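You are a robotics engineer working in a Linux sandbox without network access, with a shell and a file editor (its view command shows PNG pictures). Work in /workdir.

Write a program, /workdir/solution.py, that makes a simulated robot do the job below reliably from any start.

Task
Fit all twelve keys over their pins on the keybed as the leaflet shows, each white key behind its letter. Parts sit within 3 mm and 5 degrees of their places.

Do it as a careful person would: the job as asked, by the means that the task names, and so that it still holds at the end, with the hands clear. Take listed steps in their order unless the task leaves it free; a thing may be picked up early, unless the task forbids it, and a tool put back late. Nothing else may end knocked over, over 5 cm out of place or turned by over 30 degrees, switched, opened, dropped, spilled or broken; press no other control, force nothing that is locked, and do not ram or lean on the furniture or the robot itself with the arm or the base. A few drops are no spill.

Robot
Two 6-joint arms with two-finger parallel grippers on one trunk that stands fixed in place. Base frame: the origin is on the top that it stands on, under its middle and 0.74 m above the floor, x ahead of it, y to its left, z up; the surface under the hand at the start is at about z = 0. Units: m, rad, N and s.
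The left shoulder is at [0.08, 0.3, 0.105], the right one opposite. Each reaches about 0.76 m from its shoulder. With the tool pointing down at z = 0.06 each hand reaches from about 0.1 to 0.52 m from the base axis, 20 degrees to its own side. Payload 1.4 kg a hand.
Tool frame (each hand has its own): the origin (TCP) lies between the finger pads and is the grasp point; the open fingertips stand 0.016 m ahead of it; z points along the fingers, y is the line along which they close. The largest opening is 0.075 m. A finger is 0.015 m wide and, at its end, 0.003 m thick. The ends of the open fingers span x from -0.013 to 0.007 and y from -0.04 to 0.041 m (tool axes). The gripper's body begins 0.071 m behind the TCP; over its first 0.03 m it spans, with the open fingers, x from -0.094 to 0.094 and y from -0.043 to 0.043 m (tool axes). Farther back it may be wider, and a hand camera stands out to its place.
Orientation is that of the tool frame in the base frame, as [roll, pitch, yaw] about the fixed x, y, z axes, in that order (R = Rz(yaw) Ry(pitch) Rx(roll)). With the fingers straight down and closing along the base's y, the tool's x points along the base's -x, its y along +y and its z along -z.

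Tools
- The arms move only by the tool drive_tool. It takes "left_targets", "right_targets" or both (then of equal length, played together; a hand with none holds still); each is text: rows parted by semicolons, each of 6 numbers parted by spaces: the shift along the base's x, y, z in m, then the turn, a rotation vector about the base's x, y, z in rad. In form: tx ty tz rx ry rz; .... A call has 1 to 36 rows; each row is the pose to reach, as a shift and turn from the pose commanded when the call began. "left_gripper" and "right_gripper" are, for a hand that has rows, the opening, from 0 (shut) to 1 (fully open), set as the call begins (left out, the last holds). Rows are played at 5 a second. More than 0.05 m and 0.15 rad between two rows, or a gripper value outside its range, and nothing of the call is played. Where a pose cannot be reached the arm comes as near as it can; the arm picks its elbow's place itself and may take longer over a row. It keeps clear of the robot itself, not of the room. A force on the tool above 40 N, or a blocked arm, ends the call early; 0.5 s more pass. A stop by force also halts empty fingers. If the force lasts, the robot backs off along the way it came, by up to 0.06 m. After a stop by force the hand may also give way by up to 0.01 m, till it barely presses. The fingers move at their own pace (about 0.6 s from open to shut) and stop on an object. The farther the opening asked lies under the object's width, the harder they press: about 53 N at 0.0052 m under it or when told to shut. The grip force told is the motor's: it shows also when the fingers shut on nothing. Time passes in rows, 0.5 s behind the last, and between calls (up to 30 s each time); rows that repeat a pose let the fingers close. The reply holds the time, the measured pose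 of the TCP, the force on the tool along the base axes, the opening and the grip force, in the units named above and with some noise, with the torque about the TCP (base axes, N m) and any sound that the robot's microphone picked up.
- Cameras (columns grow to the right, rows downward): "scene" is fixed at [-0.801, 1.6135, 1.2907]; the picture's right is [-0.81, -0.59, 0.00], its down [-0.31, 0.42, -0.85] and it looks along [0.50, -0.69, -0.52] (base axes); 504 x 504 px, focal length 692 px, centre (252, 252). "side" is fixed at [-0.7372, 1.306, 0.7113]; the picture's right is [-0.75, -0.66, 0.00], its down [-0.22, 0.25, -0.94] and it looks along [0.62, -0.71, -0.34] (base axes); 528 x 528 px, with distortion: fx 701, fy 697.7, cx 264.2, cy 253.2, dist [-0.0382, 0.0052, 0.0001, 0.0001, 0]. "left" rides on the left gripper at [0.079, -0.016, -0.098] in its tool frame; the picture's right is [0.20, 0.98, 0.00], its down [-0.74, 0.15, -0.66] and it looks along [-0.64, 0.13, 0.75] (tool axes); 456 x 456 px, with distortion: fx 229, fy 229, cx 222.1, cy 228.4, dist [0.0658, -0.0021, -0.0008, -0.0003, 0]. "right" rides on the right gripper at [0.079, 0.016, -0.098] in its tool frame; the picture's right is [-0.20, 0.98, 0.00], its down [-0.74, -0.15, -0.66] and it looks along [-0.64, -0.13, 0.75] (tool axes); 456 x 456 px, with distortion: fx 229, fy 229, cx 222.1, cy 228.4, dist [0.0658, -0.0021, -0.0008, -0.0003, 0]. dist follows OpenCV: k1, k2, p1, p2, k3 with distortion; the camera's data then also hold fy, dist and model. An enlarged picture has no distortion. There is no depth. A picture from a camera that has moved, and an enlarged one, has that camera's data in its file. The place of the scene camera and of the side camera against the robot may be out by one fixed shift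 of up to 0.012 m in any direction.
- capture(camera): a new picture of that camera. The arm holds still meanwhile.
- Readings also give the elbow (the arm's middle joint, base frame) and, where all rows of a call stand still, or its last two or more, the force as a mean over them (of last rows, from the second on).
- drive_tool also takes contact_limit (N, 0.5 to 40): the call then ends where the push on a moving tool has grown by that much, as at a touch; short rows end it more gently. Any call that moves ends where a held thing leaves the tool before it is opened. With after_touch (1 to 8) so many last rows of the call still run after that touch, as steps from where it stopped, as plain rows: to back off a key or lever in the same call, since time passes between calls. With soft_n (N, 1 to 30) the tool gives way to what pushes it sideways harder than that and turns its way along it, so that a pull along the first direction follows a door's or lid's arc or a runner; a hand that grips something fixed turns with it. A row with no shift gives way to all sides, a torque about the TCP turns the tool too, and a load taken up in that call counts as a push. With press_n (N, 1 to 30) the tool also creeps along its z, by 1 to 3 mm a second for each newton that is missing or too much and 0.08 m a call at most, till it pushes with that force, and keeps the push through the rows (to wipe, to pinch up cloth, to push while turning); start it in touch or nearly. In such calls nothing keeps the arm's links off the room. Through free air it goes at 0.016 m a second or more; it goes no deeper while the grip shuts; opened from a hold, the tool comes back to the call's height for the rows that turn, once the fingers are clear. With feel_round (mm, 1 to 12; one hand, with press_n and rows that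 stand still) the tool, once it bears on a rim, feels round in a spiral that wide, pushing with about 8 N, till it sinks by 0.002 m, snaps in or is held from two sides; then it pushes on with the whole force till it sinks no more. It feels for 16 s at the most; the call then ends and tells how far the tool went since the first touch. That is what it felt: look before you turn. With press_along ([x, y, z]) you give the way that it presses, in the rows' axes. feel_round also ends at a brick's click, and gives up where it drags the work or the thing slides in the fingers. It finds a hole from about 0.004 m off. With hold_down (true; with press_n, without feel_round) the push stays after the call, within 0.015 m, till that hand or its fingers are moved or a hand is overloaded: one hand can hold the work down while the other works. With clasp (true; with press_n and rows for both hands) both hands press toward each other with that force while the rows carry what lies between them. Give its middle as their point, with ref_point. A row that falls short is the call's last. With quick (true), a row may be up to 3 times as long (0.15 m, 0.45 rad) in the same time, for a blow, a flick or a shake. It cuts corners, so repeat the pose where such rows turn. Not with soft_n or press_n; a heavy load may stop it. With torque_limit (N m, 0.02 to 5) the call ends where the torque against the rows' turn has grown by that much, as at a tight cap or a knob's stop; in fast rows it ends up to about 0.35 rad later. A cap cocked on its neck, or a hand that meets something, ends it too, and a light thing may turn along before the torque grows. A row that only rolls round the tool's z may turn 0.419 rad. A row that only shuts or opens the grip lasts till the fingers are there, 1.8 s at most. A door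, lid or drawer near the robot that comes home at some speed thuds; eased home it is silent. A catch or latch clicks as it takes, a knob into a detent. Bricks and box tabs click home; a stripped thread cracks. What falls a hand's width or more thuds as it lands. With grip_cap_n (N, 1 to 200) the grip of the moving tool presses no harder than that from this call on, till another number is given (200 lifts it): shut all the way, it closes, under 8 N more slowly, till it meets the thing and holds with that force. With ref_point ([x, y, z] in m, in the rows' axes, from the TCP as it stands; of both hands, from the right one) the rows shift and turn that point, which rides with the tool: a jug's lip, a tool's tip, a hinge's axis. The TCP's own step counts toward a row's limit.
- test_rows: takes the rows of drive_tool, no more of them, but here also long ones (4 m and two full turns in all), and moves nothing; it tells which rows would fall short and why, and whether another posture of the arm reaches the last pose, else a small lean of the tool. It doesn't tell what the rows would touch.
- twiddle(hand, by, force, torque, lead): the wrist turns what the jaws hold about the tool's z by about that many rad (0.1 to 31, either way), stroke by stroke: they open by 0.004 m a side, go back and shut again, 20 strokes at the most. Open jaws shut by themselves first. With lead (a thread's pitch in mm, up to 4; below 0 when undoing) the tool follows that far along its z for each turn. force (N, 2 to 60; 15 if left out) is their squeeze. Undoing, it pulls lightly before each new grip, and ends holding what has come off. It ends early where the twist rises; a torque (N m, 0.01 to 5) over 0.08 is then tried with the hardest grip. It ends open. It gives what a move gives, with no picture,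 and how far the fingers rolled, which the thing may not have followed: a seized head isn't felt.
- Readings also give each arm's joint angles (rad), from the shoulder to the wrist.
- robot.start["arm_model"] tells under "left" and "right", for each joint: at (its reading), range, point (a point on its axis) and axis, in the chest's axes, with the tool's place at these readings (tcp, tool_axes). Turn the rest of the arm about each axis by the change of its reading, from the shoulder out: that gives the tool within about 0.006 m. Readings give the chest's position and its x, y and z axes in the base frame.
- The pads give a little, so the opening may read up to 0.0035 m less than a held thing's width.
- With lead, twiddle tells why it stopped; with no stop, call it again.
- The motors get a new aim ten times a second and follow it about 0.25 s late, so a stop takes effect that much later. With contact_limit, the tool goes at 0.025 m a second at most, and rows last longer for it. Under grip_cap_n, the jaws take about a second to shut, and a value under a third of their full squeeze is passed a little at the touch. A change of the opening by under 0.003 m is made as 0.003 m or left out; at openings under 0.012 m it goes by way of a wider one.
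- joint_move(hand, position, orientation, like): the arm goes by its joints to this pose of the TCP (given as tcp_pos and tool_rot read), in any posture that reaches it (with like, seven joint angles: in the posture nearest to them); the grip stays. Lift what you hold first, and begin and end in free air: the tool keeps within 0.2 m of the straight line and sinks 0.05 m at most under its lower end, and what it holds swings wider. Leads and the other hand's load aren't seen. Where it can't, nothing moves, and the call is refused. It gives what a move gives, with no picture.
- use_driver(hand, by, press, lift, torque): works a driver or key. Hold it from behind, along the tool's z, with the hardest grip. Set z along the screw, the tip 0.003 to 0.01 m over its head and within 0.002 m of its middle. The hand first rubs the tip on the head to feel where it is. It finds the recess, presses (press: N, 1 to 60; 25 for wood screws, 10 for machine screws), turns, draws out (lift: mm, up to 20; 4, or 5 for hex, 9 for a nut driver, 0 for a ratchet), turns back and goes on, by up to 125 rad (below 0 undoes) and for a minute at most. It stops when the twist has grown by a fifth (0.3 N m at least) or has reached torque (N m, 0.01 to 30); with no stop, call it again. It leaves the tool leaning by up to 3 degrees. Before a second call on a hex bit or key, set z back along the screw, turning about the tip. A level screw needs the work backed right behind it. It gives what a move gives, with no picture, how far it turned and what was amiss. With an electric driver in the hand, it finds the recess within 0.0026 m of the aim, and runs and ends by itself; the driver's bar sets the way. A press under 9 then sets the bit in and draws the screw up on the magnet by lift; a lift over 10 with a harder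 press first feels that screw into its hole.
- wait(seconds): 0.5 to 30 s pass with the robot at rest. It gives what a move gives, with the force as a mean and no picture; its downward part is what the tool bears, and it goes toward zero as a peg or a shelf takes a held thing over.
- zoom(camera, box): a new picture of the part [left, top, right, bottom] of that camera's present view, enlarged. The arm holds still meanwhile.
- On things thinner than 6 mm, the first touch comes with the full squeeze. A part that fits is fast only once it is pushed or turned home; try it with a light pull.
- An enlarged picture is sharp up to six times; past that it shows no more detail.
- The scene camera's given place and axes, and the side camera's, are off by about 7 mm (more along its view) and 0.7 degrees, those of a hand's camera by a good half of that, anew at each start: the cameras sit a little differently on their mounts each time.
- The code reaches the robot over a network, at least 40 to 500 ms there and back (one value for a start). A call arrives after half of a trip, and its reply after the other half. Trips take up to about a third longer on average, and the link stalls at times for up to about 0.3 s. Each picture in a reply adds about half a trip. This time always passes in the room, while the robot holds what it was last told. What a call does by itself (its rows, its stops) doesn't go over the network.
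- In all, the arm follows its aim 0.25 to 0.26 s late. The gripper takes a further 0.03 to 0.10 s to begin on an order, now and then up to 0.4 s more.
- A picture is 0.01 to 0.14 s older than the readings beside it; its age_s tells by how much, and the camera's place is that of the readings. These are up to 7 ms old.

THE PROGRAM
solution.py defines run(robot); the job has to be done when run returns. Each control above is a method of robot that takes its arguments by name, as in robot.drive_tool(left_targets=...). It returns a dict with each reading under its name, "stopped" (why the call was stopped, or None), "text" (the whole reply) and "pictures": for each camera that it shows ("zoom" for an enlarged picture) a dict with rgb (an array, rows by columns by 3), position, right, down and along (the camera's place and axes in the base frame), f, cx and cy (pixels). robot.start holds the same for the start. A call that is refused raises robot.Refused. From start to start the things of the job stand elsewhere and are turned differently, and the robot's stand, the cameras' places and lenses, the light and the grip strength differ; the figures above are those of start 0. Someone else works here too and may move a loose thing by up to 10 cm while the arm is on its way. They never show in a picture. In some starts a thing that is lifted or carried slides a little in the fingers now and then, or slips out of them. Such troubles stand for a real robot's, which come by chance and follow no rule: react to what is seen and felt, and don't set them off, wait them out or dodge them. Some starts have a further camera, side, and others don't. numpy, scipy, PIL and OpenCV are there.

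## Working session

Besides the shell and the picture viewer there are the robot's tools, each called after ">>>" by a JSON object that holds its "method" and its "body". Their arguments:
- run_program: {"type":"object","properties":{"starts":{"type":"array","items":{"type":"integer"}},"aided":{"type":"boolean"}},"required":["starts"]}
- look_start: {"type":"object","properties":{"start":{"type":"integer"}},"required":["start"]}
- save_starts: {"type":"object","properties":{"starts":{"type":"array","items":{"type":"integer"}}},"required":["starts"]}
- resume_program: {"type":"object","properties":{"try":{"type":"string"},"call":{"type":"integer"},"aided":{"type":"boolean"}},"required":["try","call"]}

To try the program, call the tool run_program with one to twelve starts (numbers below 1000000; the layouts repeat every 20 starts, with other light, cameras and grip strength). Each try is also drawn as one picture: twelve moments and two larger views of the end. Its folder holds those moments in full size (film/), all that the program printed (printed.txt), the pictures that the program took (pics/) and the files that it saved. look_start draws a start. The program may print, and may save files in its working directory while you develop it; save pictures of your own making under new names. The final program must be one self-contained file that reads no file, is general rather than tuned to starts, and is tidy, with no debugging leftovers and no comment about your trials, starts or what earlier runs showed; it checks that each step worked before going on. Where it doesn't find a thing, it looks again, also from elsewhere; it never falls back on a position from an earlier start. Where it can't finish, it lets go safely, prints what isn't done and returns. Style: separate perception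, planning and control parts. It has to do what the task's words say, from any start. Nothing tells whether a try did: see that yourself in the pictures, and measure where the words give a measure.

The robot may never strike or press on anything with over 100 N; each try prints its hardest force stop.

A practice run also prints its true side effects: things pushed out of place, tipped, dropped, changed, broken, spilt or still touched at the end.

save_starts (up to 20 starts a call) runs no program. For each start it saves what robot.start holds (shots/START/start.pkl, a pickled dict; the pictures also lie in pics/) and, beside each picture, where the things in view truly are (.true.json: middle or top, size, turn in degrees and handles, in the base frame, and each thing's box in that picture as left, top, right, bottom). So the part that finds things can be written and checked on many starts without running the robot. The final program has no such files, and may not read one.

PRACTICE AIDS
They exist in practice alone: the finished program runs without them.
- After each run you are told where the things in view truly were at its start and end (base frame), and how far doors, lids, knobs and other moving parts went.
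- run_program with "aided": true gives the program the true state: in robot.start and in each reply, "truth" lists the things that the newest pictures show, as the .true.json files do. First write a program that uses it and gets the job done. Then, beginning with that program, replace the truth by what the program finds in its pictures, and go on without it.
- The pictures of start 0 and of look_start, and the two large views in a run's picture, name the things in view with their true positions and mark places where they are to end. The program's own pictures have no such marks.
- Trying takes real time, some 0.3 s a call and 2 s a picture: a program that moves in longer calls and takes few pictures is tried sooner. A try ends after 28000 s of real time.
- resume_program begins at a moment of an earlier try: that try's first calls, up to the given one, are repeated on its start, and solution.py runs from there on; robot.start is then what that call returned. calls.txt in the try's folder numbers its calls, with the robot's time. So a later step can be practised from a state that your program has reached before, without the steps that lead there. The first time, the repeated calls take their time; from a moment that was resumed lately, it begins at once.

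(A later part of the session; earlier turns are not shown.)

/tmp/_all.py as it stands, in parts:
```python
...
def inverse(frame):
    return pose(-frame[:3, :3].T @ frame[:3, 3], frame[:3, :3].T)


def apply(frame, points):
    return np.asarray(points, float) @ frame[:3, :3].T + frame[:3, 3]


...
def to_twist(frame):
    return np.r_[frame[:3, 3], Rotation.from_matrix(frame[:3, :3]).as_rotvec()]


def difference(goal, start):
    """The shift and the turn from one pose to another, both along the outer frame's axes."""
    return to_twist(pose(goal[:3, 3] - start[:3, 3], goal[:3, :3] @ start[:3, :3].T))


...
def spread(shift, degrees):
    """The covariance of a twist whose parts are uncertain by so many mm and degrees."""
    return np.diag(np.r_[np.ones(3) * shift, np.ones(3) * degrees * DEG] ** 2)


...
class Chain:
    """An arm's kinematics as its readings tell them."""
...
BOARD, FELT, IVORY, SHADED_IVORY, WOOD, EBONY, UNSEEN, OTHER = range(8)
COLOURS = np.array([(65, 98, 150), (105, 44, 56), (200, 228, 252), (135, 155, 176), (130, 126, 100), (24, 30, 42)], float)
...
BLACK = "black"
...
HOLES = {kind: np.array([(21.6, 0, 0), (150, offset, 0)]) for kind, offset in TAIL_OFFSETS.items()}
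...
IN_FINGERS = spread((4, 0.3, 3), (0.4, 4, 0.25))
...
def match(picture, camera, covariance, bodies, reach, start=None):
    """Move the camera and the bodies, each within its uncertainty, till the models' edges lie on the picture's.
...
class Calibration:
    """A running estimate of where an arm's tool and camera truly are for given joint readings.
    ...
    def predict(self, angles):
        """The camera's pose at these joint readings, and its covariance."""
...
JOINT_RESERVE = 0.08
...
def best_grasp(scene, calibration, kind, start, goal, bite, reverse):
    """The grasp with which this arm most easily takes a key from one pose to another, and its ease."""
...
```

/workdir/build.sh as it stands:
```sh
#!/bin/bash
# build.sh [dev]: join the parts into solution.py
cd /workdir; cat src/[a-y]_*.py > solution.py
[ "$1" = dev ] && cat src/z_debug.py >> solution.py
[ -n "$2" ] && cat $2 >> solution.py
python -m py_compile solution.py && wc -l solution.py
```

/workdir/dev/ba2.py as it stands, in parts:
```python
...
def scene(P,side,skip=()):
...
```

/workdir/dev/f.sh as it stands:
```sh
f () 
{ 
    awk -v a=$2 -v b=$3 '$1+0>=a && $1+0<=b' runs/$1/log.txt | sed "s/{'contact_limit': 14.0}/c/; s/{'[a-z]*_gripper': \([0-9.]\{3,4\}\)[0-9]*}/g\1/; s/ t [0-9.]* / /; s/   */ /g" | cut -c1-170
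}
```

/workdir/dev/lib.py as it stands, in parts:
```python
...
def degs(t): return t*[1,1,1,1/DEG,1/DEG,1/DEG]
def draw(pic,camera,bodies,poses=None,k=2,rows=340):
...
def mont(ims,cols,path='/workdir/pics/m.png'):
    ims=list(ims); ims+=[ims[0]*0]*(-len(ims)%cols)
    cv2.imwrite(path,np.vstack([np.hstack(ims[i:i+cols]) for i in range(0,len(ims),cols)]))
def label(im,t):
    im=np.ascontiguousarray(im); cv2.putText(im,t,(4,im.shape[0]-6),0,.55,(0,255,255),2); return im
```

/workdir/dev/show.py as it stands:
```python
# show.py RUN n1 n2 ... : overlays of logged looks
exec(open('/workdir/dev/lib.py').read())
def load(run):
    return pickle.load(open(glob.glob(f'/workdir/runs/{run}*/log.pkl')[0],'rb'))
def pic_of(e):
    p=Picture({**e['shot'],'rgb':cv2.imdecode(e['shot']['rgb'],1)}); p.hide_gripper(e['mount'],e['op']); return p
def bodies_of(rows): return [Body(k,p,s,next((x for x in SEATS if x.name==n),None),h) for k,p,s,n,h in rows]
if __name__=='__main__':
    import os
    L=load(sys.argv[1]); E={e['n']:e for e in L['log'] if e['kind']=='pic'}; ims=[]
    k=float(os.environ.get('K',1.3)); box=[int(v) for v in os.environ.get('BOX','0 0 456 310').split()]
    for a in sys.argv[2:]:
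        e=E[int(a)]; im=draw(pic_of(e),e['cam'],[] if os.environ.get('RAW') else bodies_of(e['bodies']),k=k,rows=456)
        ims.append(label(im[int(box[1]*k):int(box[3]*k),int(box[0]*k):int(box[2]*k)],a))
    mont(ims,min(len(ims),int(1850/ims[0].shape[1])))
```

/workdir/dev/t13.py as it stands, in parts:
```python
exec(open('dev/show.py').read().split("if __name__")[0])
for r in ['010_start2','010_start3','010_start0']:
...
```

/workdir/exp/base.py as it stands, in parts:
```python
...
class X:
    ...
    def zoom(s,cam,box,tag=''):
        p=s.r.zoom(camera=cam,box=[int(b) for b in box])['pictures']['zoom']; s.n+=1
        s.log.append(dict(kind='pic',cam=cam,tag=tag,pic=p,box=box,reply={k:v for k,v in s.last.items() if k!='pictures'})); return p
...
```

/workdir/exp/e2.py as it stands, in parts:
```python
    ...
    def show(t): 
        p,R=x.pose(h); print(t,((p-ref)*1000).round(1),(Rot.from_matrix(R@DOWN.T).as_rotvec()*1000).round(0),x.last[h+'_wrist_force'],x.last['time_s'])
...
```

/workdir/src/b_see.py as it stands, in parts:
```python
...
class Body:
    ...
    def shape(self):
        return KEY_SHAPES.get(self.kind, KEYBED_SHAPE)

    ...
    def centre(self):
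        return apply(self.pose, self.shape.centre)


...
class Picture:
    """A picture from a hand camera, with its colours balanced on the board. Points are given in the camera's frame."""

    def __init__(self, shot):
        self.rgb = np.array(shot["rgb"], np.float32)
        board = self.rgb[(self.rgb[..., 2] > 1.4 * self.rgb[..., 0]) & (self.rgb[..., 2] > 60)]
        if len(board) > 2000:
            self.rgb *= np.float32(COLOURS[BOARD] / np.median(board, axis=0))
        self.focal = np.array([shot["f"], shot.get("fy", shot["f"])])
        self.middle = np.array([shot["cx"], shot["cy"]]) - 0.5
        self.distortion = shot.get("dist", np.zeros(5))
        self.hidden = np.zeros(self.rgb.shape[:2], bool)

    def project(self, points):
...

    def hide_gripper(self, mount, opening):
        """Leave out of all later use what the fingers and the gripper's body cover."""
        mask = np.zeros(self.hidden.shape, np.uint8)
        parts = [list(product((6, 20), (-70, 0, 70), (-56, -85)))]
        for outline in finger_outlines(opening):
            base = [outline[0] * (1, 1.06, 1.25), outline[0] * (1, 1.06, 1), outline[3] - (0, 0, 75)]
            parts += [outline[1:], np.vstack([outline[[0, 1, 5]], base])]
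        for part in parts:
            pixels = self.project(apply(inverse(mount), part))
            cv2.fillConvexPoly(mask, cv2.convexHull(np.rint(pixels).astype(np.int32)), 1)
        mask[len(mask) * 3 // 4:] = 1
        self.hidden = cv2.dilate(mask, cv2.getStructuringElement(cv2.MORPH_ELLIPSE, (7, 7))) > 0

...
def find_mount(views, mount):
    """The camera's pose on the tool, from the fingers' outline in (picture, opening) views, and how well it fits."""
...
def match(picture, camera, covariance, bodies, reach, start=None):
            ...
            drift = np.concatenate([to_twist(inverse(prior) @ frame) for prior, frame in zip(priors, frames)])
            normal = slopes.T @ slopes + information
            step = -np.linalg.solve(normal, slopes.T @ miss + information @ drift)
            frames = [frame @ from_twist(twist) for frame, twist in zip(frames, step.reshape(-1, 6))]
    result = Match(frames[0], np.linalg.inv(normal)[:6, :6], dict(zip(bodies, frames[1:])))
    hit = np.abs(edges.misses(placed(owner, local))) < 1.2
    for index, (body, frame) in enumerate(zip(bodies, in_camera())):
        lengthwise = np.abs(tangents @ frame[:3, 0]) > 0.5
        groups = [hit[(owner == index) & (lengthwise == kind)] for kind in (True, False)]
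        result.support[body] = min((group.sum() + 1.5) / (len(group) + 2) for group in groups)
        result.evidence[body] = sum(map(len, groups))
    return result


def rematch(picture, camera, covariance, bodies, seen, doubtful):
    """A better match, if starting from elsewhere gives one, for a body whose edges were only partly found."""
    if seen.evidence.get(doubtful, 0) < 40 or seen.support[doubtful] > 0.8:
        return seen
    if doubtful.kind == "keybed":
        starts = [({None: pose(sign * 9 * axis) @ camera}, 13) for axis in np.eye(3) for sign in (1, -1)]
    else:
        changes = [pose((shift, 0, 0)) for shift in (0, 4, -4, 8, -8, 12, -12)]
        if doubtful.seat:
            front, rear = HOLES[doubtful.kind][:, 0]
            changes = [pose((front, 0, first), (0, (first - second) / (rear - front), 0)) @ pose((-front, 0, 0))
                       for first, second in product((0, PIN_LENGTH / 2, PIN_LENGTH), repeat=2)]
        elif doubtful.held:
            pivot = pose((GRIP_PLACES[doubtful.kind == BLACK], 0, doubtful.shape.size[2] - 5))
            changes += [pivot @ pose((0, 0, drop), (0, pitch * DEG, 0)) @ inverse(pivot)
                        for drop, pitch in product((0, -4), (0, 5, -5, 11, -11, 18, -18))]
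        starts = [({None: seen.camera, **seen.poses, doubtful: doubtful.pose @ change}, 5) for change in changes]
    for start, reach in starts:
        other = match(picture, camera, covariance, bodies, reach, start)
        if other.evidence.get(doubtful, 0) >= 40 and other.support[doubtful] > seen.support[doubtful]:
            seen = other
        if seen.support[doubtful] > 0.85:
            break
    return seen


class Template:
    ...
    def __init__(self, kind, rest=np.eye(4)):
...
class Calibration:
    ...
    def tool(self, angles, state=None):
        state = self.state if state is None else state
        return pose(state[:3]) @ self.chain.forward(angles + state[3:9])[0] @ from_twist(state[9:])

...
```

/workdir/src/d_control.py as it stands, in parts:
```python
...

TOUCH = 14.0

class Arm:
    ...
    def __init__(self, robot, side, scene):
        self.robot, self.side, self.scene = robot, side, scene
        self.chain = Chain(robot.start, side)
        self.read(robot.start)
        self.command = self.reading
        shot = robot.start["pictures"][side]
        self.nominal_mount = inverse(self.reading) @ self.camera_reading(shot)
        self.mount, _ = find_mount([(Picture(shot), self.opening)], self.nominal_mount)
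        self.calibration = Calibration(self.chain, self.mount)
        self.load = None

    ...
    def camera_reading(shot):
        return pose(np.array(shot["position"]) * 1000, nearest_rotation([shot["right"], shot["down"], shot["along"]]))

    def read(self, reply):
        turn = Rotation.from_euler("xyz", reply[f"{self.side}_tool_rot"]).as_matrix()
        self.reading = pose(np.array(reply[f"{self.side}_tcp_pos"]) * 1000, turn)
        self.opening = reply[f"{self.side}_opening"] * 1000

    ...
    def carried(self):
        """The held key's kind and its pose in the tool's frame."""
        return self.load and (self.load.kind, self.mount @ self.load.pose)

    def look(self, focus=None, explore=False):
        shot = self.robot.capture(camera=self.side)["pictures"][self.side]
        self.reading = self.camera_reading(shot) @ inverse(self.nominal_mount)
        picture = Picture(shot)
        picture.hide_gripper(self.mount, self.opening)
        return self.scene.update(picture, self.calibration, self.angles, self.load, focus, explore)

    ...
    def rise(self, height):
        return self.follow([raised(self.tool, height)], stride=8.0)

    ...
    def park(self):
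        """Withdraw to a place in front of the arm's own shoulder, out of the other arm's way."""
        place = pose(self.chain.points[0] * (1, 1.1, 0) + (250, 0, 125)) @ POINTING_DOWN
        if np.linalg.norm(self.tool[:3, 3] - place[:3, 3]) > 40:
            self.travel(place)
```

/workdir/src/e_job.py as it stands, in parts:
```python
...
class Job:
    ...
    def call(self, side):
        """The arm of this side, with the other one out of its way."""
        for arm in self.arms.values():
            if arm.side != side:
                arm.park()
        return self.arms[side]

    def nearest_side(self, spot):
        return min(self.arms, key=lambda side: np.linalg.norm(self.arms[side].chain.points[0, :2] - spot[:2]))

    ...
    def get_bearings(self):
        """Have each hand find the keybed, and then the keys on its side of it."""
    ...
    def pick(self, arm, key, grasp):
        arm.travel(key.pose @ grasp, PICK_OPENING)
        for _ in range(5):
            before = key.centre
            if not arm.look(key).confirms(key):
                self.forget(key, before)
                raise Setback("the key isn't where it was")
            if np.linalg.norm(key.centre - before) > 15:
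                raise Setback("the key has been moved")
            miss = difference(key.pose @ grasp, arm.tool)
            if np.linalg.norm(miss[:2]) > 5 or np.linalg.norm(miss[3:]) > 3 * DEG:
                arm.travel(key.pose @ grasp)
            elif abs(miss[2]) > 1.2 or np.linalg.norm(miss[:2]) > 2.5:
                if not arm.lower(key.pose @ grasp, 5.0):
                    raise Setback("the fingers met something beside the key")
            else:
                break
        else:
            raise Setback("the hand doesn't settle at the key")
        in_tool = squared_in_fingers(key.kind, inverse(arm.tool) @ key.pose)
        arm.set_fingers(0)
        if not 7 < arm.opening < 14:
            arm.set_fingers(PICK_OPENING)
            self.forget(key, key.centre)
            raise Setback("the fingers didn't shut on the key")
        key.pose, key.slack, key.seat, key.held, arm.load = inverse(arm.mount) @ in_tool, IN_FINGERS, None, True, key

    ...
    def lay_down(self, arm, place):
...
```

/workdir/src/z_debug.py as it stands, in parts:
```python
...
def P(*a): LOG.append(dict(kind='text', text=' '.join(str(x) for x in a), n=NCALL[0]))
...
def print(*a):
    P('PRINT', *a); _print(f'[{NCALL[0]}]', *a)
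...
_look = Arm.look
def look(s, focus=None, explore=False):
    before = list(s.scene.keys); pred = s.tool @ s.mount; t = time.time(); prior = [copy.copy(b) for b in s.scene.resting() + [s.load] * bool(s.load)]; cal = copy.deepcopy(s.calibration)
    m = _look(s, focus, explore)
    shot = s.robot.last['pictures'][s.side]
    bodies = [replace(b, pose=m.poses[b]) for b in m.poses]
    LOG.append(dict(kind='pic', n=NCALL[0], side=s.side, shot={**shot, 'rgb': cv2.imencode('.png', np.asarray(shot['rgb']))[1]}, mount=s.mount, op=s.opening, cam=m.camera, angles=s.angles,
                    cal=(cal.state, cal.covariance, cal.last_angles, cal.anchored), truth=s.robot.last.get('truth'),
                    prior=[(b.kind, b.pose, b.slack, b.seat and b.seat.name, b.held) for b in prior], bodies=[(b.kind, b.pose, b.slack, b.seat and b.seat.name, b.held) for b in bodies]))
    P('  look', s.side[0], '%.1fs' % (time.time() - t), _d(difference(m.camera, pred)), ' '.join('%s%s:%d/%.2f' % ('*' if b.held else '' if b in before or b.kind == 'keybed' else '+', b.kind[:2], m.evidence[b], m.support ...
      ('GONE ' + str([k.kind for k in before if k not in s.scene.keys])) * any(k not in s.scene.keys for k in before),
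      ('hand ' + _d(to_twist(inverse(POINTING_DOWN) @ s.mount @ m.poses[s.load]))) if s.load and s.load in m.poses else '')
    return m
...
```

```bash
cd /workdir; python - <<'EOF'
s=open('src/b_see.py').read()
s=s.replace('''    def __init__(self, shot):
        self.rgb = np.array(shot["rgb"], np.float32)
        board = self.rgb[(self.rgb[..., 2] > 1.4 * self.rgb[..., 0]) & (self.rgb[..., 2] > 60)]
        if len(board) > 2000:
            self.rgb *= np.float32(COLOURS[BOARD] / np.median(board, axis=0))
''','''    def __init__(self, shot, usual_gain=1.4):
        rgb = np.array(shot["rgb"], np.float32)
        board = rgb[(rgb[..., 2] > 1.4 * rgb[..., 0]) & (rgb[..., 2] > 60)]
        self.gain = COLOURS[BOARD] / np.median(board, axis=0) if len(board) > 5000 else usual_gain
        self.rgb = rgb * np.float32(self.gain)
''')
s=s.replace('''        mask[len(mask) * 3 // 4:] = 1
''','''        mask[int(self.middle[1] + self.focal[1] / 2):] = 1
''')
s=s.replace('''    def hide_gripper(self''','''    def box_around(self, points, margin):
        """A square part of the picture that holds these points."""
        pixels, size = self.project(points), len(self.hidden)
        half = min(np.ptp(pixels, axis=0).max() / 2 + margin, size / 2)
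        middle = np.clip((pixels.min(0) + pixels.max(0)) / 2, half, size - half)
        return [int(value) for value in np.r_[middle - half, middle + half]]

    def hide_gripper(self''')
open('src/b_see.py','w').write(s)
s=open('src/d_control.py').read()
s=s.replace('''        self.mount, _ = find_mount([(Picture(shot), self.opening)], self.nominal_mount)
''','''        self.wide_picture = Picture(shot)
        self.mount, _ = find_mount([(self.wide_picture, self.opening)], self.nominal_mount)
''')
s=s.replace('''    def look(self, focus=None, explore=False):
        shot = self.robot.capture(camera=self.side)["pictures"][self.side]
        self.reading = self.camera_reading(shot) @ inverse(self.nominal_mount)
        picture = Picture(shot)
''','''    def look(self, focus=None, explore=False, close=False):
        """Update the scene from a new picture, if close from an enlarged one of the held or the focused key."""
        if close:
            frame = self.load.pose if self.load else inverse(self.tool @ self.mount) @ focus.pose
            box = self.wide_picture.box_around(apply(frame, (self.load or focus).shape.corners), 16)
            shot = self.robot.zoom(camera=self.side, box=box)["pictures"]["zoom"]
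            picture = Picture(shot, self.wide_picture.gain)
        else:
            shot = self.robot.capture(camera=self.side)["pictures"][self.side]
            picture = self.wide_picture = Picture(shot, self.wide_picture.gain)
        self.reading = self.camera_reading(shot) @ inverse(self.nominal_mount)
''')
s=s.replace("TOUCH = 14.0","TOUCH = 28.0")
open('src/d_control.py','w').write(s)
s=open('src/z_debug.py').read()
s=s.replace("def look(s, focus=None, explore=False):","def look(s, focus=None, explore=False, close=False):").replace("_look(s, focus, explore)","_look(s, focus, explore, close)").replace("shot = s.robot.last['pictures'][s.side]","shot = s.robot.last['pictures']['zoom' if close else s.side]")
s=s.replace("dict(kind='pic', n=NCALL[0],","dict(kind='pic', gain=s.wide_picture.gain, close=close, n=NCALL[0],").replace("P('  look', s.side[0],","P('  zoom' if close else '  look', s.side[0],")
open('src/z_debug.py','w').write(s)
s=open('dev/show.py').read()
s=s.replace("cv2.imdecode(e['shot']['rgb'],1)})","cv2.imdecode(e['shot']['rgb'],1)},e.get('gain',1.4))")
open('dev/show.py','w').write(s)
s=open('src/b_see.py').read()
s=s.replace("seen.support[doubtful] > 0.8:","seen.support[doubtful] > 0.7:")
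s=s.replace('''        groups = [hit[(owner == index) & (lengthwise == kind)] for kind in (True, False)]
''','''        parts = [other for other, key in enumerate(bodies) if other == index or (key.seat and body.kind == "keybed")]
        groups = [hit[np.isin(owner, parts) & (lengthwise == kind)] for kind in (True, False)]
''')
open('src/b_see.py','w').write(s)
s=open('src/e_job.py').read()
s=s.replace("for _ in range(5):\n            before = key.centre","for attempt in range(6):\n            before = key.centre")
s=s.replace("elif abs(miss[2]) > 1.2 or","elif abs(miss[2]) > 1.2 + 0.3 * attempt or")
open('src/e_job.py','w').write(s)
EOF
cat > exp/e8.py <<'EOF'
def jobrun(self):
    self.get_bearings()
    keys=[k for k in self.scene.keys if k.kind==BLACK]+[k for k in self.scene.keys if k.kind in 'CDG']
    keys.sort(key=lambda k:-k.centre[1])
    for key in keys:
        side=self.nearest_side(key.centre); arm=self.call(side)
        grasp,v=best_grasp(self.scene,arm.calibration,key.kind,key.pose,key.pose,10,False)
        if v<JOINT_RESERVE: continue
        sf=arm.set_fingers
        def closing(op):
            if op==0: arm.look(key,close=True)
            sf(op)
        arm.set_fingers=closing
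        self.pick(arm,key,grasp); arm.set_fingers=sf; place=arm.tool@arm.carried[1]; p0=key.pose
        def both():
            key.pose=p0; arm.look(); key.pose=p0; arm.look(close=True); key.pose=p0
        both(); arm.rise(42); both()
        self.lay_down(arm,place)
    for a in self.arms.values(): a.park()
Job.run=jobrun
EOF
./build.sh dev exp/e8.py
```

```text
1386 solution.py
```

>>> {"method": "run_program", "body": {"starts": [3,4], "aided": true}}

```text
start 3: the program ran to its end; ended at 151 s after 109 calls; force stops 0; side effects: none; picture: runs/012_start3/film.png
truly, at the start (base frame, m): white piano key middle [0.385, 0.318, 0.022], turned -180.0 degrees; white piano key middle [0.33, -0.178, 0.022], turned 0.0 degrees; white piano key middle [0.22, 0.318, 0.022], turned -180.0 degrees; white piano key middle [0.44, -0.178, 0.022], turned 0.0 degrees; white piano key middle [0.495, 0.318, 0.022], turned -180.0 degrees; white piano key middle [0.33, 0.318, 0.022], turned -180.0 degrees; white piano key middle [0.275, -0.178, 0.022], turned 0.0 degrees; black piano key middle [0.275, 0.293, 0.028], turned -180.0 degrees; black piano key middle [0.44, 0.293, 0.028], turned -180.0 degrees; black piano key middle [0.22, -0.153, 0.028], turned 0.0 degrees; black piano key middle [0.385, -0.153, 0.028], turned 0.0 degrees; black piano key middle [0.495, -0.153, 0.028], turned 0.0 degrees; keybed frame middle [0.382, 0.07, 0.03], turned -90.0 degrees; keybed kit board middle [0.345, 0.07, 0.006], turned -90.0 degrees; keybed leaflet middle [0.63, 0.07, 0.133], turned -90.0 degrees; address label middle [0.32, -0.66, 0.075], turned -90.0 degrees
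truly, at the end (base frame, m): white piano key middle [0.386, 0.319, 0.022], turned -180.0 degrees; white piano key middle [0.33, -0.177, 0.022], turned 0.0 degrees; white piano key middle [0.22, 0.318, 0.022], turned 180.0 degrees; white piano key middle [0.44, -0.177, 0.022], turned 0.0 degrees; white piano key middle [0.496, 0.316, 0.022], turned 180.0 degrees; white piano key middle [0.33, 0.318, 0.022], turned 180.0 degrees; white piano key middle [0.275, -0.177, 0.022], turned 0.0 degrees; black piano key middle [0.274, 0.294, 0.028], turned -180.0 degrees; black piano key middle [0.441, 0.291, 0.028], turned 180.0 degrees; black piano key middle [0.22, -0.153, 0.028], turned 0.0 degrees; black piano key middle [0.385, -0.153, 0.028], turned 0.0 degrees; black piano key middle [0.495, -0.153, 0.028], turned 0.0 degrees; keybed frame middle [0.382, 0.07, 0.03], turned -90.0 degrees; keybed kit board middle [0.345, 0.07, 0.006], turned -90.0 degrees; keybed leaflet middle [0.63, 0.07, 0.133], turned -90.0 degrees; blue patch lead middle [0.255, 0.689, 0.003]
[109] CRASH Setback("the key isn't where it was")
calls 109

start 4: the program ran to its end; ended at 254 s after 187 calls; force stops 0; side effects: none; picture: runs/012_start4/film.png
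truly, at the start (base frame, m): white piano key middle [0.385, 0.318, 0.022], turned -180.0 degrees; white piano key middle [0.33, -0.178, 0.022], turned 0.0 degrees; white piano key middle [0.22, 0.318, 0.022], turned -180.0 degrees; white piano key middle [0.44, -0.178, 0.022], turned 0.0 degrees; white piano key middle [0.495, 0.318, 0.022], turned -180.0 degrees; white piano key middle [0.33, 0.318, 0.022], turned -180.0 degrees; white piano key middle [0.275, -0.178, 0.022], turned 0.0 degrees; black piano key middle [0.275, 0.293, 0.028], turned -180.0 degrees; black piano key middle [0.44, 0.293, 0.028], turned -180.0 degrees; black piano key middle [0.22, -0.153, 0.028], turned 0.0 degrees; black piano key middle [0.385, -0.153, 0.028], turned 0.0 degrees; black piano key middle [0.495, -0.153, 0.028], turned 0.0 degrees; keybed frame middle [0.382, 0.07, 0.03], turned -90.0 degrees; keybed kit board middle [0.345, 0.07, 0.006], turned -90.0 degrees; keybed leaflet middle [0.63, 0.07, 0.133], turned -90.0 degrees; address label middle [0.32, -0.66, 0.075], turned -90.0 degrees
truly, at the end (base frame, m): white piano key middle [0.384, 0.315, 0.022], turned -180.0 degrees; white piano key middle [0.33, -0.175, 0.022], turned 0.0 degrees; white piano key middle [0.22, 0.317, 0.022], turned 180.0 degrees; white piano key middle [0.44, -0.178, 0.022], turned 0.0 degrees; white piano key middle [0.496, 0.317, 0.022], turned 180.0 degrees; white piano key middle [0.33, 0.317, 0.022], turned 180.0 degrees; white piano key middle [0.275, -0.178, 0.022], turned 0.0 degrees; black piano key middle [0.274, 0.294, 0.028], turned -179.0 degrees; black piano key middle [0.438, 0.289, 0.028], turned -180.0 degrees; black piano key middle [0.219, -0.153, 0.028], turned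 0.0 degrees; black piano key middle [0.383, -0.152, 0.028], turned 0.0 degrees; black piano key middle [0.494, -0.155, 0.028], turned 0.0 degrees; keybed frame middle [0.382, 0.07, 0.03], turned -90.0 degrees; keybed kit board middle [0.345, 0.07, 0.006], turned -90.0 degrees; address label middle [0.32, -0.66, 0.075], turned -90.0 degrees; label feeder middle [0.346, -0.66, 0.038], turned -90.0 degrees
calls 187
```

```bash
cd /workdir; source dev/f.sh; f 012_start3 100 110; cat > dev/t11.py <<'EOF'
# picture-only estimate of held keys against the estimate at the pick
exec(open('dev/show.py').read().split("if __name__")[0])
for r in sys.argv[2:]:
    ref=None; line=''
    for e in load(r)['log']:
        if e['kind']!='pic': continue
        B=bodies_of(e['prior']); H=[b for b in B if b.held]
        if not H:
            if ref is not None and line: print(line)
            ref=None; line=''; continue
        h=H[0]
        if (sys.argv[1]=='b') != (h.kind==BLACK): continue
        if ref is None: ref=h.pose; line=r[-6:]+' %d '%e['n']+e['side'][0]+' '+h.kind[:2]
        h.pose=ref; h.slack=IN_FINGERS; p=pic_of(e); m=match(p,e['cam'],spread(1.5,.4),B,8)
        d=apply(inverse(ref)@m.poses[h],HOLES[h.kind])-HOLES[h.kind]
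        line+=' |%s u%+.1f z%+.1f %+.1f v%+.1f %+.1f %.2f'%('Z' if e.get('close') else 'w',d[0,0],d[0,2],d[1,2],d[0,1],d[1,1],m.support[h])
    if line: print(line)
EOF
python dev/t11.py b 012_start3 012_start4;  python dev/t11.py w 012_start3 012_start4
```

```text
 100 drive l 4 (-1.1 0.8 0.9 0.0 -0.1 0.2) F (2 0 0) op 10.2 
 101 look l 1.3s (0.4 0.6 0.0 0.0 0.0 -0.0) ke:111/0.98 *bl:65/0.94 hand (-52.9 0.1 -31.4 0.2 8.1 0.1)
 102 drive l 13 (-0.3 0.2 -45.7 -0.2 0.0 -0.1) {'contact_limit': 28.0} F (1 -1 3) op 10.2 
 102 RELEASE left 26
 103 drive l 4 (0.0 0.0 0.0 0.0 0.0 0.0) g0.34 F (1 -0 0) op 26.1 
 104 drive l 4 (-0.3 0.3 20.6 0.1 -0.1 0.1) F (-1 -0 -2) op 26.1 
 105 look l 1.2s (0.2 0.7 -0.5 -0.0 0.2 -0.0) ke:63/0.82 bl:117/0.76 
 106 drive l 2 (0.5 0.8 1.7 -0.0 0.2 -0.0) F (-0 -0 -2) op 26.1 
 107 drive l 21 (40.0 21.2 67.7 7.9 4.3 88.6) F (-2 -1 -1) op 26.1 
 107 PICK right black(394 -150 16) (48 0 38)
 108 drive r 21 (90.5 168.3 -66.5 7.1 -5.7 91.0) g0.42 F (-3 -2 1) op 32.1 
 109 look r 2.1s (1.4 -0.8 0.7 -0.2 0.0 -0.1) ke:46/0.73 bl:119/0.53 
 109 Traceback (most recent call last):
 109 PRINT CRASH Setback("the key isn't where it was")
start3 74 l bl |w u-0.8 z-0.2 +1.3 v-0.3 -0.3 0.82 |Z u-0.9 z-0.2 +1.3 v-0.5 -0.5 0.87 |w u-1.1 z+0.5 +0.9 v-0.3 -0.3 0.91 |Z u-0.9 z-0.1 +1.3 v-0.5 -0.5 0.75 |w u-1.1 z+0.5 +0.8 v-0.3 -0.3 0.89
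start3 95 l bl |w u+0.2 z+0.5 +1.3 v+0.2 +0.5 0.87 |Z u+0.2 z+0.5 +1.3 v+0.4 +0.6 0.91 |w u-0.1 z+1.2 +1.1 v+0.2 +0.4 0.96 |Z u+0.2 z+0.2 +0.7 v+0.4 +0.6 0.90 |w u-0.1 z+1.3 +1.0 v+0.2 +0.4 0.94
start4 72 l bl |w u-0.1 z-0.2 +0.4 v+0.2 +0.5 0.85 |Z u-0.0 z-0.6 -0.0 v+0.4 +0.8 0.86 |w u-0.2 z-0.0 +0.5 v+0.2 +0.4 0.89 |Z u-0.1 z-0.6 +0.0 v+0.4 +0.7 0.88 |w u-0.2 z-0.1 +0.5 v+0.2 +0.4 0.89
start4 94 l bl |w u+0.2 z-0.6 +0.1 v-0.0 +0.2 0.85 |Z u-0.0 z-0.2 +0.4 v-0.1 +0.2 0.91 |w u-0.0 z-0.2 -0.1 v-0.1 +0.1 0.98 |Z u-0.0 z-0.3 +0.3 v-0.1 +0.2 0.90 |w u-0.1 z-0.1 -0.1 v-0.1 +0.1 0.96
start4 118 r bl |w u+0.3 z-0.6 +0.1 v-0.1 -0.3 0.80 |Z u-0.0 z-0.3 +0.4 v-0.3 -0.4 0.91 |w u+0.0 z-0.2 +0.2 v-0.1 -0.2 0.85 |Z u+0.0 z-0.3 +0.4 v-0.2 -0.3 0.93 |w u-0.0 z-0.1 +0.2 v-0.1 -0.1 0.87
start4 138 r bl |w u-1.2 z+0.9 +0.4 v+0.2 +0.3 0.89 |Z u-1.2 z+0.6 +0.9 v+0.2 +0.3 0.29 |w u-1.4 z+1.1 +0.7 v+0.2 +0.3 0.94 |Z u-1.7 z+1.8 +2.5 v+0.6 +1.1 0.75 |w u-1.4 z+1.1 +0.6 v+0.2 +0.3 0.94
start4 157 r bl |w u-0.4 z+0.8 +0.3 v-0.4 -0.5 0.81 |Z u-0.4 z+0.8 +0.6 v-0.6 -0.6 0.96 |w u-0.2 z+0.7 +0.7 v-0.3 -0.3 0.84 |Z u-0.2 z+0.6 +0.3 v-0.5 -0.4 0.86 |w u-0.4 z+0.7 -0.4 v-0.2 -0.3 0.89
start3 30 l G |w u-0.2 z-0.2 +0.8 v-0.1 +0.1 0.99 |Z u-0.2 z-0.3 +0.9 v-0.1 -0.0 0.99 |w u-0.3 z+0.0 +1.3 v-0.2 +0.2 0.91 |Z u-0.3 z-0.1 +1.0 v-0.1 -0.1 0.93 |w u-0.3 z-0.0 +0.8 v-0.1 +0.1 0.85
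start3 53 l C |w u-0.1 z+1.0 +1.3 v-0.2 +0.4 0.99 |Z u-0.1 z+1.0 +1.1 v-0.3 +0.3 0.90 |w u-0.2 z+1.3 +1.4 v-0.3 +0.3 0.99 |Z u-0.3 z+1.5 +1.1 v-0.4 +0.3 0.85 |w u-0.2 z+1.3 +1.4 v-0.3 +0.3 0.99
start4 28 l C |w u-0.4 z+0.9 +0.9 v-0.0 +0.1 0.99 |Z u-0.4 z+0.9 +0.8 v-0.0 +0.1 0.99 |w u-0.5 z+1.0 +1.1 v-0.1 +0.1 0.99 |Z u-0.5 z+1.0 +0.8 v-0.1 +0.2 0.99 |w u-0.5 z+1.0 +1.1 v-0.1 +0.1 0.99
start4 51 l G |w u+0.4 z+0.9 +2.4 v-0.2 -0.1 0.98 |Z u+0.6 z+0.3 +2.1 v-0.1 -0.3 0.96 |w u+0.3 z+1.2 +2.6 v-0.3 -0.2 0.98 |Z u+0.5 z+0.5 +2.3 v-0.2 -0.4 0.95 |w u+0.5 z+1.1 +3.3 v-0.3 -0.2 0.98
start4 174 r D |w u+0.4 z+0.0 +0.6 v+0.0 +0.2 0.86 |Z u+0.5 z-0.3 +0.5 v-0.1 +0.3 0.94 |w u+0.4 z+0.1 +0.7 v+0.1 +0.3 0.84 |Z u+0.5 z-0.2 +0.6 v-0.0 +0.3 0.96 |w u+0.4 z+0.1 +0.7 v+0.1 +0.2 0.82
```

```bash
cd /workdir; K=1.9 python dev/show.py 012_start3 109 105; cp pics/m.png pics/a.png; K=1.9 BOX="0 0 456 456" python dev/show.py 012_start4 139 142; python -c "
import cv2,numpy as np
a=cv2.imread('pics/a.png'); b=cv2.imread('pics/m.png'); cv2.imwrite('pics/m.png',np.vstack([a,b]))"
```

```text
(no output)
```

View /workdir/pics/m.png

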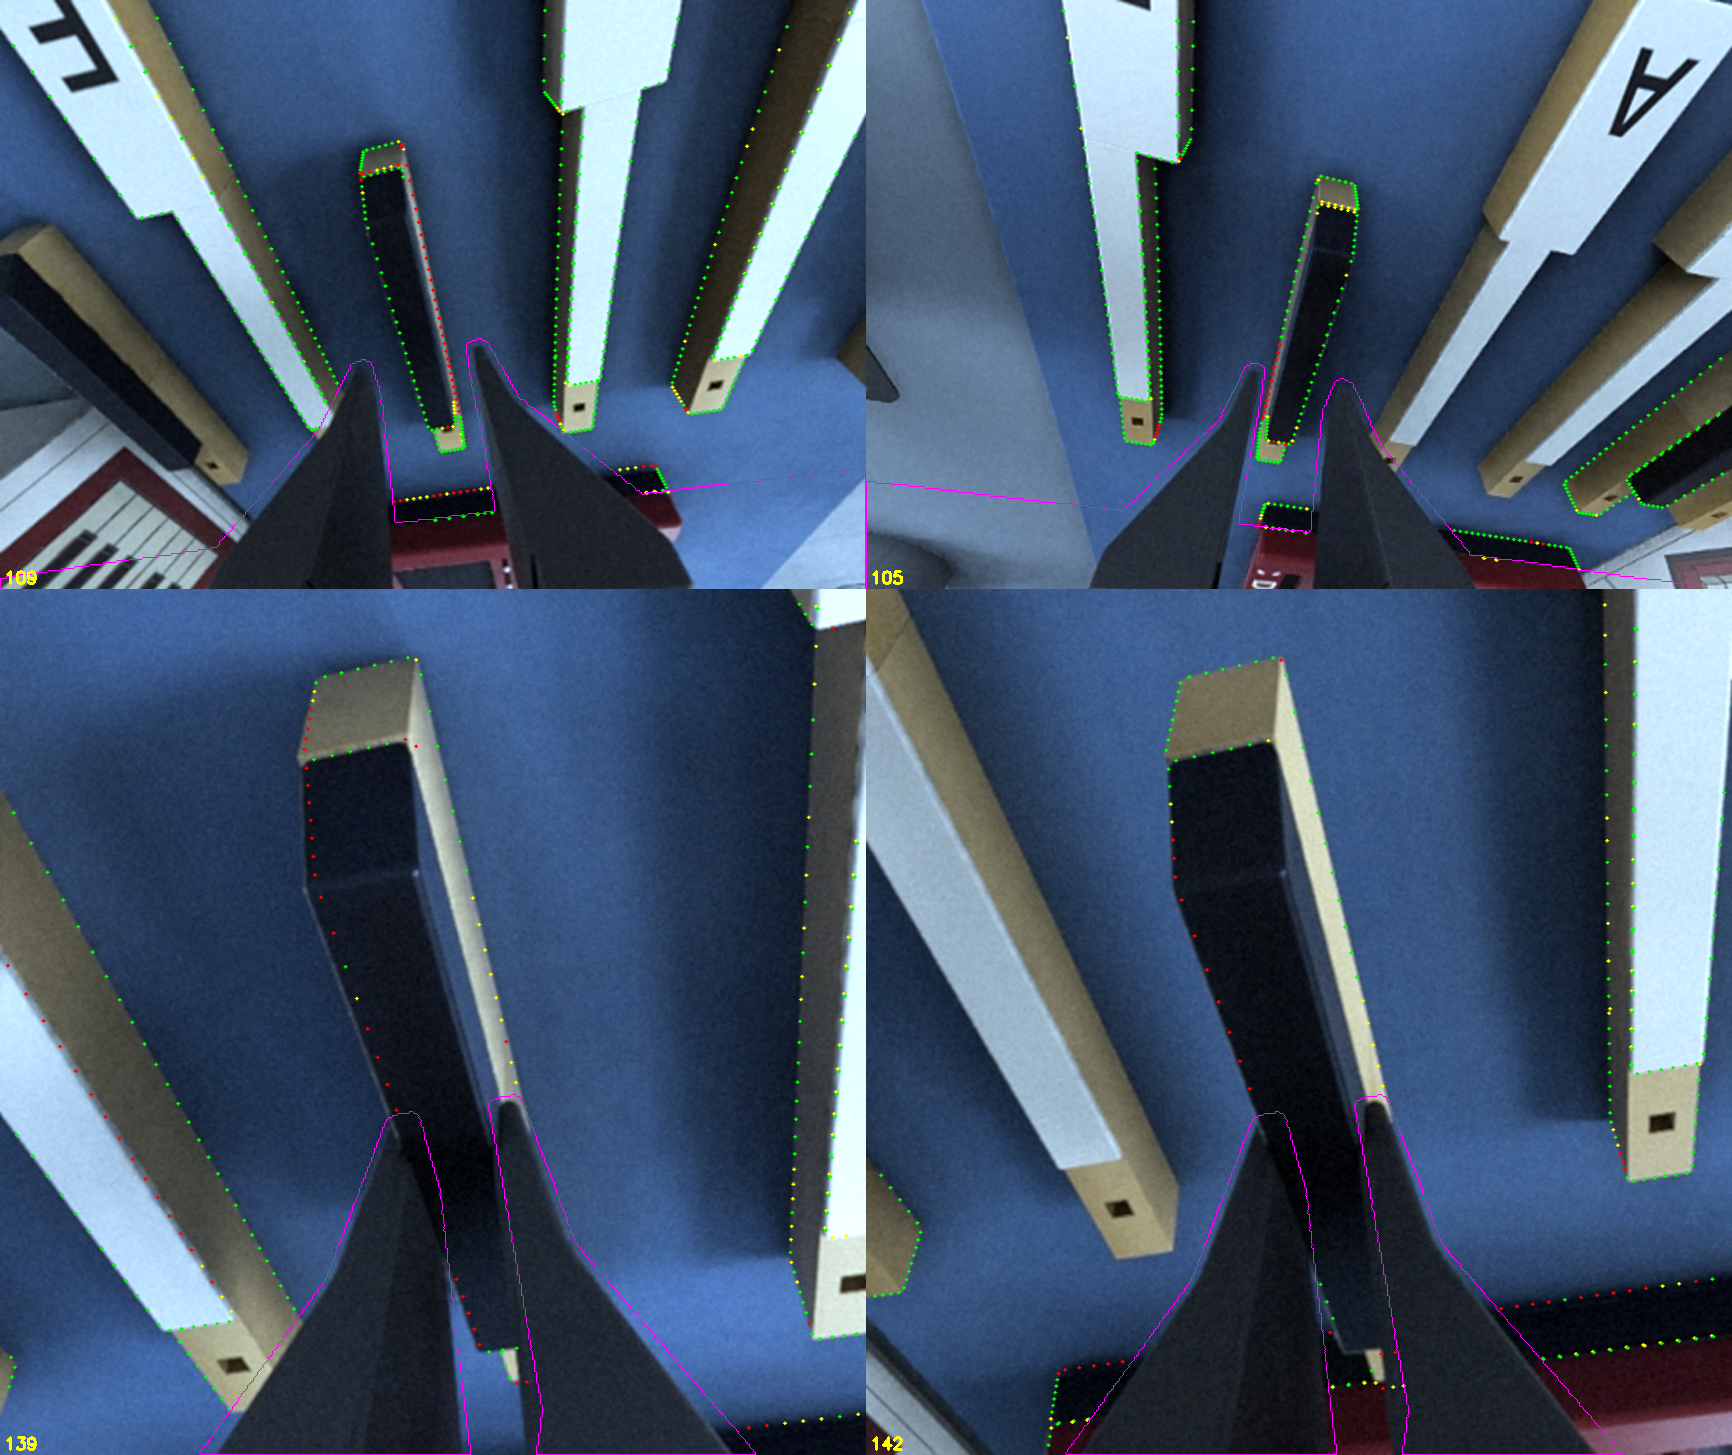

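```bash
cd /workdir; grep -H GONE runs/01[02]*/log.txt | cut -c1-200
```

```text
runs/010_start0/log.txt:   7   look l 3.7s (2.0 0.9 0.3 0.0 0.2 0.1) ke:92/0.51 bl:30/0.64 +C:206/0.97 +A:210/0.94 +bl:119/0.99 GONE ['A'] 
runs/010_start0/log.txt:   9   look l 4.1s (-0.3 0.2 0.1 0.1 0.0 -0.1) ke:50/0.60 bl:145/0.86 +G:205/0.97 GONE ['C'] 
runs/010_start0/log.txt:  12   look r 3.3s (-14.2 11.1 -2.4 1.9 -2.0 -1.9) ke:550/0.88 bl:61/0.89 A:221/0.89 bl:86/0.98 GONE ['black'] 
runs/010_start1/log.txt:   7   look l 3.7s (0.9 -1.7 1.0 0.1 0.2 0.0) ke:129/0.73 C:207/0.97 +A:211/0.96 +bl:129/0.95 GONE ['A'] 
runs/010_start1/log.txt:  58   look r 3.6s (-0.1 -0.9 0.5 0.2 0.0 0.2) ke:161/0.77 D:218/0.92 +bl:131/0.96 GONE ['black'] 
runs/010_start1/log.txt:  62   look l 3.9s (-0.4 0.1 -2.2 0.4 0.2 -0.2) ke:194/0.84 D:216/0.84 GONE ['B', 'black'] 
runs/010_start2/log.txt:  60   look l 4.8s (0.2 -0.5 -1.8 0.3 -0.3 0.0) ke:222/0.72 D:215/0.95 +bl:92/0.98 GONE ['B', 'black'] 
runs/010_start2/log.txt: 215   look l 4.8s (-0.6 1.3 -0.9 -0.3 -0.4 -0.1) ke:181/0.65 C:120/0.88 bl:68/0.98 D:92/0.92 +bl:145/0.99 GONE ['black'] 
runs/010_start2/log.txt: 224   look r 3.9s (-0.3 -0.3 0.1 -0.2 -0.1 -0.0) ke:97/0.73 B:184/0.97 GONE ['black'] 
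runs/012_start3/log.txt:  69   look l 2.2s (-0.2 -1.1 -0.3 -0.3 0.0 0.1) ke:40/0.69 bl:116/0.90 GONE ['A', 'C', 'G'] 
runs/012_start4/log.txt:  18   look r 3.3s (0.7 1.1 0.4 -0.0 0.0 -0.0) ke:120/0.68 F:216/0.95 +bl:109/0.87 +bl:126/0.94 GONE ['black'] 
runs/012_start4/log.txt:  76   zoom l 2.6s (-1.0 0.0 -0.0 -0.0 -0.0 -0.1) ke:52/0.64 *bl:65/0.88 GONE ['A'] hand (-54.2 0.3 -32.9 0.5 7.6 0.2)
runs/012_start4/log.txt: 141   look r 3.8s (-0.9 -0.3 0.3 -0.1 -0.2 -0.1) ke:144/0.55 *bl:63/0.91 GONE ['B', 'F'] hand (-53.3 0.1 -31.7 0.3 8.0 0.1)
runs/012_start4/log.txt: 160   look r 3.8s (-1.8 1.6 -0.1 -0.1 0.1 -0.1) ke:450/0.55 bl:40/0.54 *bl:66/0.84 GONE ['black'] hand (-54.5 -0.3 -21.4 -0.3 19.8 0.0)
```

```bash
cd /workdir; cat > dev/t14.py <<'EOF'
# redo logged matches from their priors and draw them
exec(open('dev/show.py').read().split("if __name__")[0])
import os
def calib(L,e):
    c=Calibration(Chain(L['start'],e['side']),e['mount']); c.state,c.covariance,c.last_angles,c.anchored=[np.copy(x) for x in e['cal']]; return c
if __name__=='__main__':
  ims=[]
  for a in sys.argv[1:]:
    r,n=a.split(':'); L=load(r); e=[x for x in L['log'] if x['kind']=='pic' and x['n']==int(n)][0]
    B=bodies_of(e['prior']); p=pic_of(e); cam,cov=calib(L,e).predict(e['angles']); m=match(p,cam,cov,B,13)
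    print(a,'sd',degs(np.sqrt(np.diag(cov))),degs(difference(m.camera,cam)),' '.join('%s:%d/%.2f%s'%(b.kind[:2],m.evidence[b],m.support[b],degs(to_twist(inverse(b.pose)@m.poses[b]))[[0,1,5]].round(1)) for b in B if m.evidence[b]>20))
    ims.append(label(draw(p,m.camera,B,m.poses,k=1.35),a))
  mont(ims,3)
EOF
python dev/t14.py 010_start0:7 010_start1:62 010_start2:224 012_start3:69 012_start4:141 012_start4:160
```

```text
010_start0:7 sd [2.08 1.67 1.57 0.31 0.31 0.3 ] [ 1.21  0.46 -0.4  -0.06 -0.11  0.19] ke:92/0.57[-0. -0. -0.] bl:39/0.97[0.5 0.6 0.2] A:209/0.94[ 0.3  1.5 -0.1]
010_start1:62 sd [1.67 1.72 1.6  0.27 0.27 0.27] [-0.34 -0.14 -5.29  0.97 -0.15 -0.09] ke:270/0.80[ 0. -0.  0.] C:75/0.90[-0.1 -0.  -0. ] B:139/0.91[-1.3  0.2  0. ] D:216/0.96[-0.9 -0.6  0. ] bl:46/0.94[-3.5 -1.2 -1.3] bl:63/0.91[-0.9  1.2 -0.2]
010_start2:224 sd [1.5  1.45 1.34 0.26 0.26 0.26] [-0.09 -0.63 -0.66 -0.13 -0.22  0.07] ke:97/0.73[-0.  0. -0.] bl:134/0.98[-0.9  1.  -0.3] bl:112/0.94[ 0.3  1.1 -0.2] B:184/0.97[-0.2  1.  -0.1]
012_start3:69 sd [1.37 1.21 1.04 0.23 0.24 0.22] [ 0.06 -1.47 -0.07 -0.12  0.1   0.03] ke:40/0.69[0. 0. 0.] A:107/0.98[ 2.7 -0.8 -0.1] C:149/0.89[ 2.6 -0.8  0. ] bl:116/0.88[ 2.5 -0.6  0. ] G:138/0.96[ 2.3 -0.9  0.2]
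012_start4:141 sd [1.4  1.3  1.17 0.25 0.26 0.25] [ 0.04 -0.43  0.05  0.09 -0.02 -0.07] ke:145/0.55[-0.  0.  0.] B:134/0.90[ 0.3  0.4 -0.1] bl:28/0.97[-0.   1.8  0.4] D:159/0.85[-0.7  0.2 -0. ] F:170/0.98[-0.   0.1 -0. ] bl:132/0.96[ 1.1  0.2 -0.3] bl:63/0.94[-1.4  0.1  0.1]
012_start4:160 sd [1.47 1.38 1.3  0.25 0.26 0.25] [-0.72  1.55  0.63 -0.18 -0.15 -0.38] ke:454/0.51[-0. -0.  0.] bl:32/0.60[12.1  8.9  9.1] C:62/0.94[ 8.2  9.6 -2.1] D:34/0.91[ 1.   0.7 -1.1] bl:102/0.69[1.6 1.8 0.2] bl:66/0.84[-0.2 -0.3 -0. ]
```

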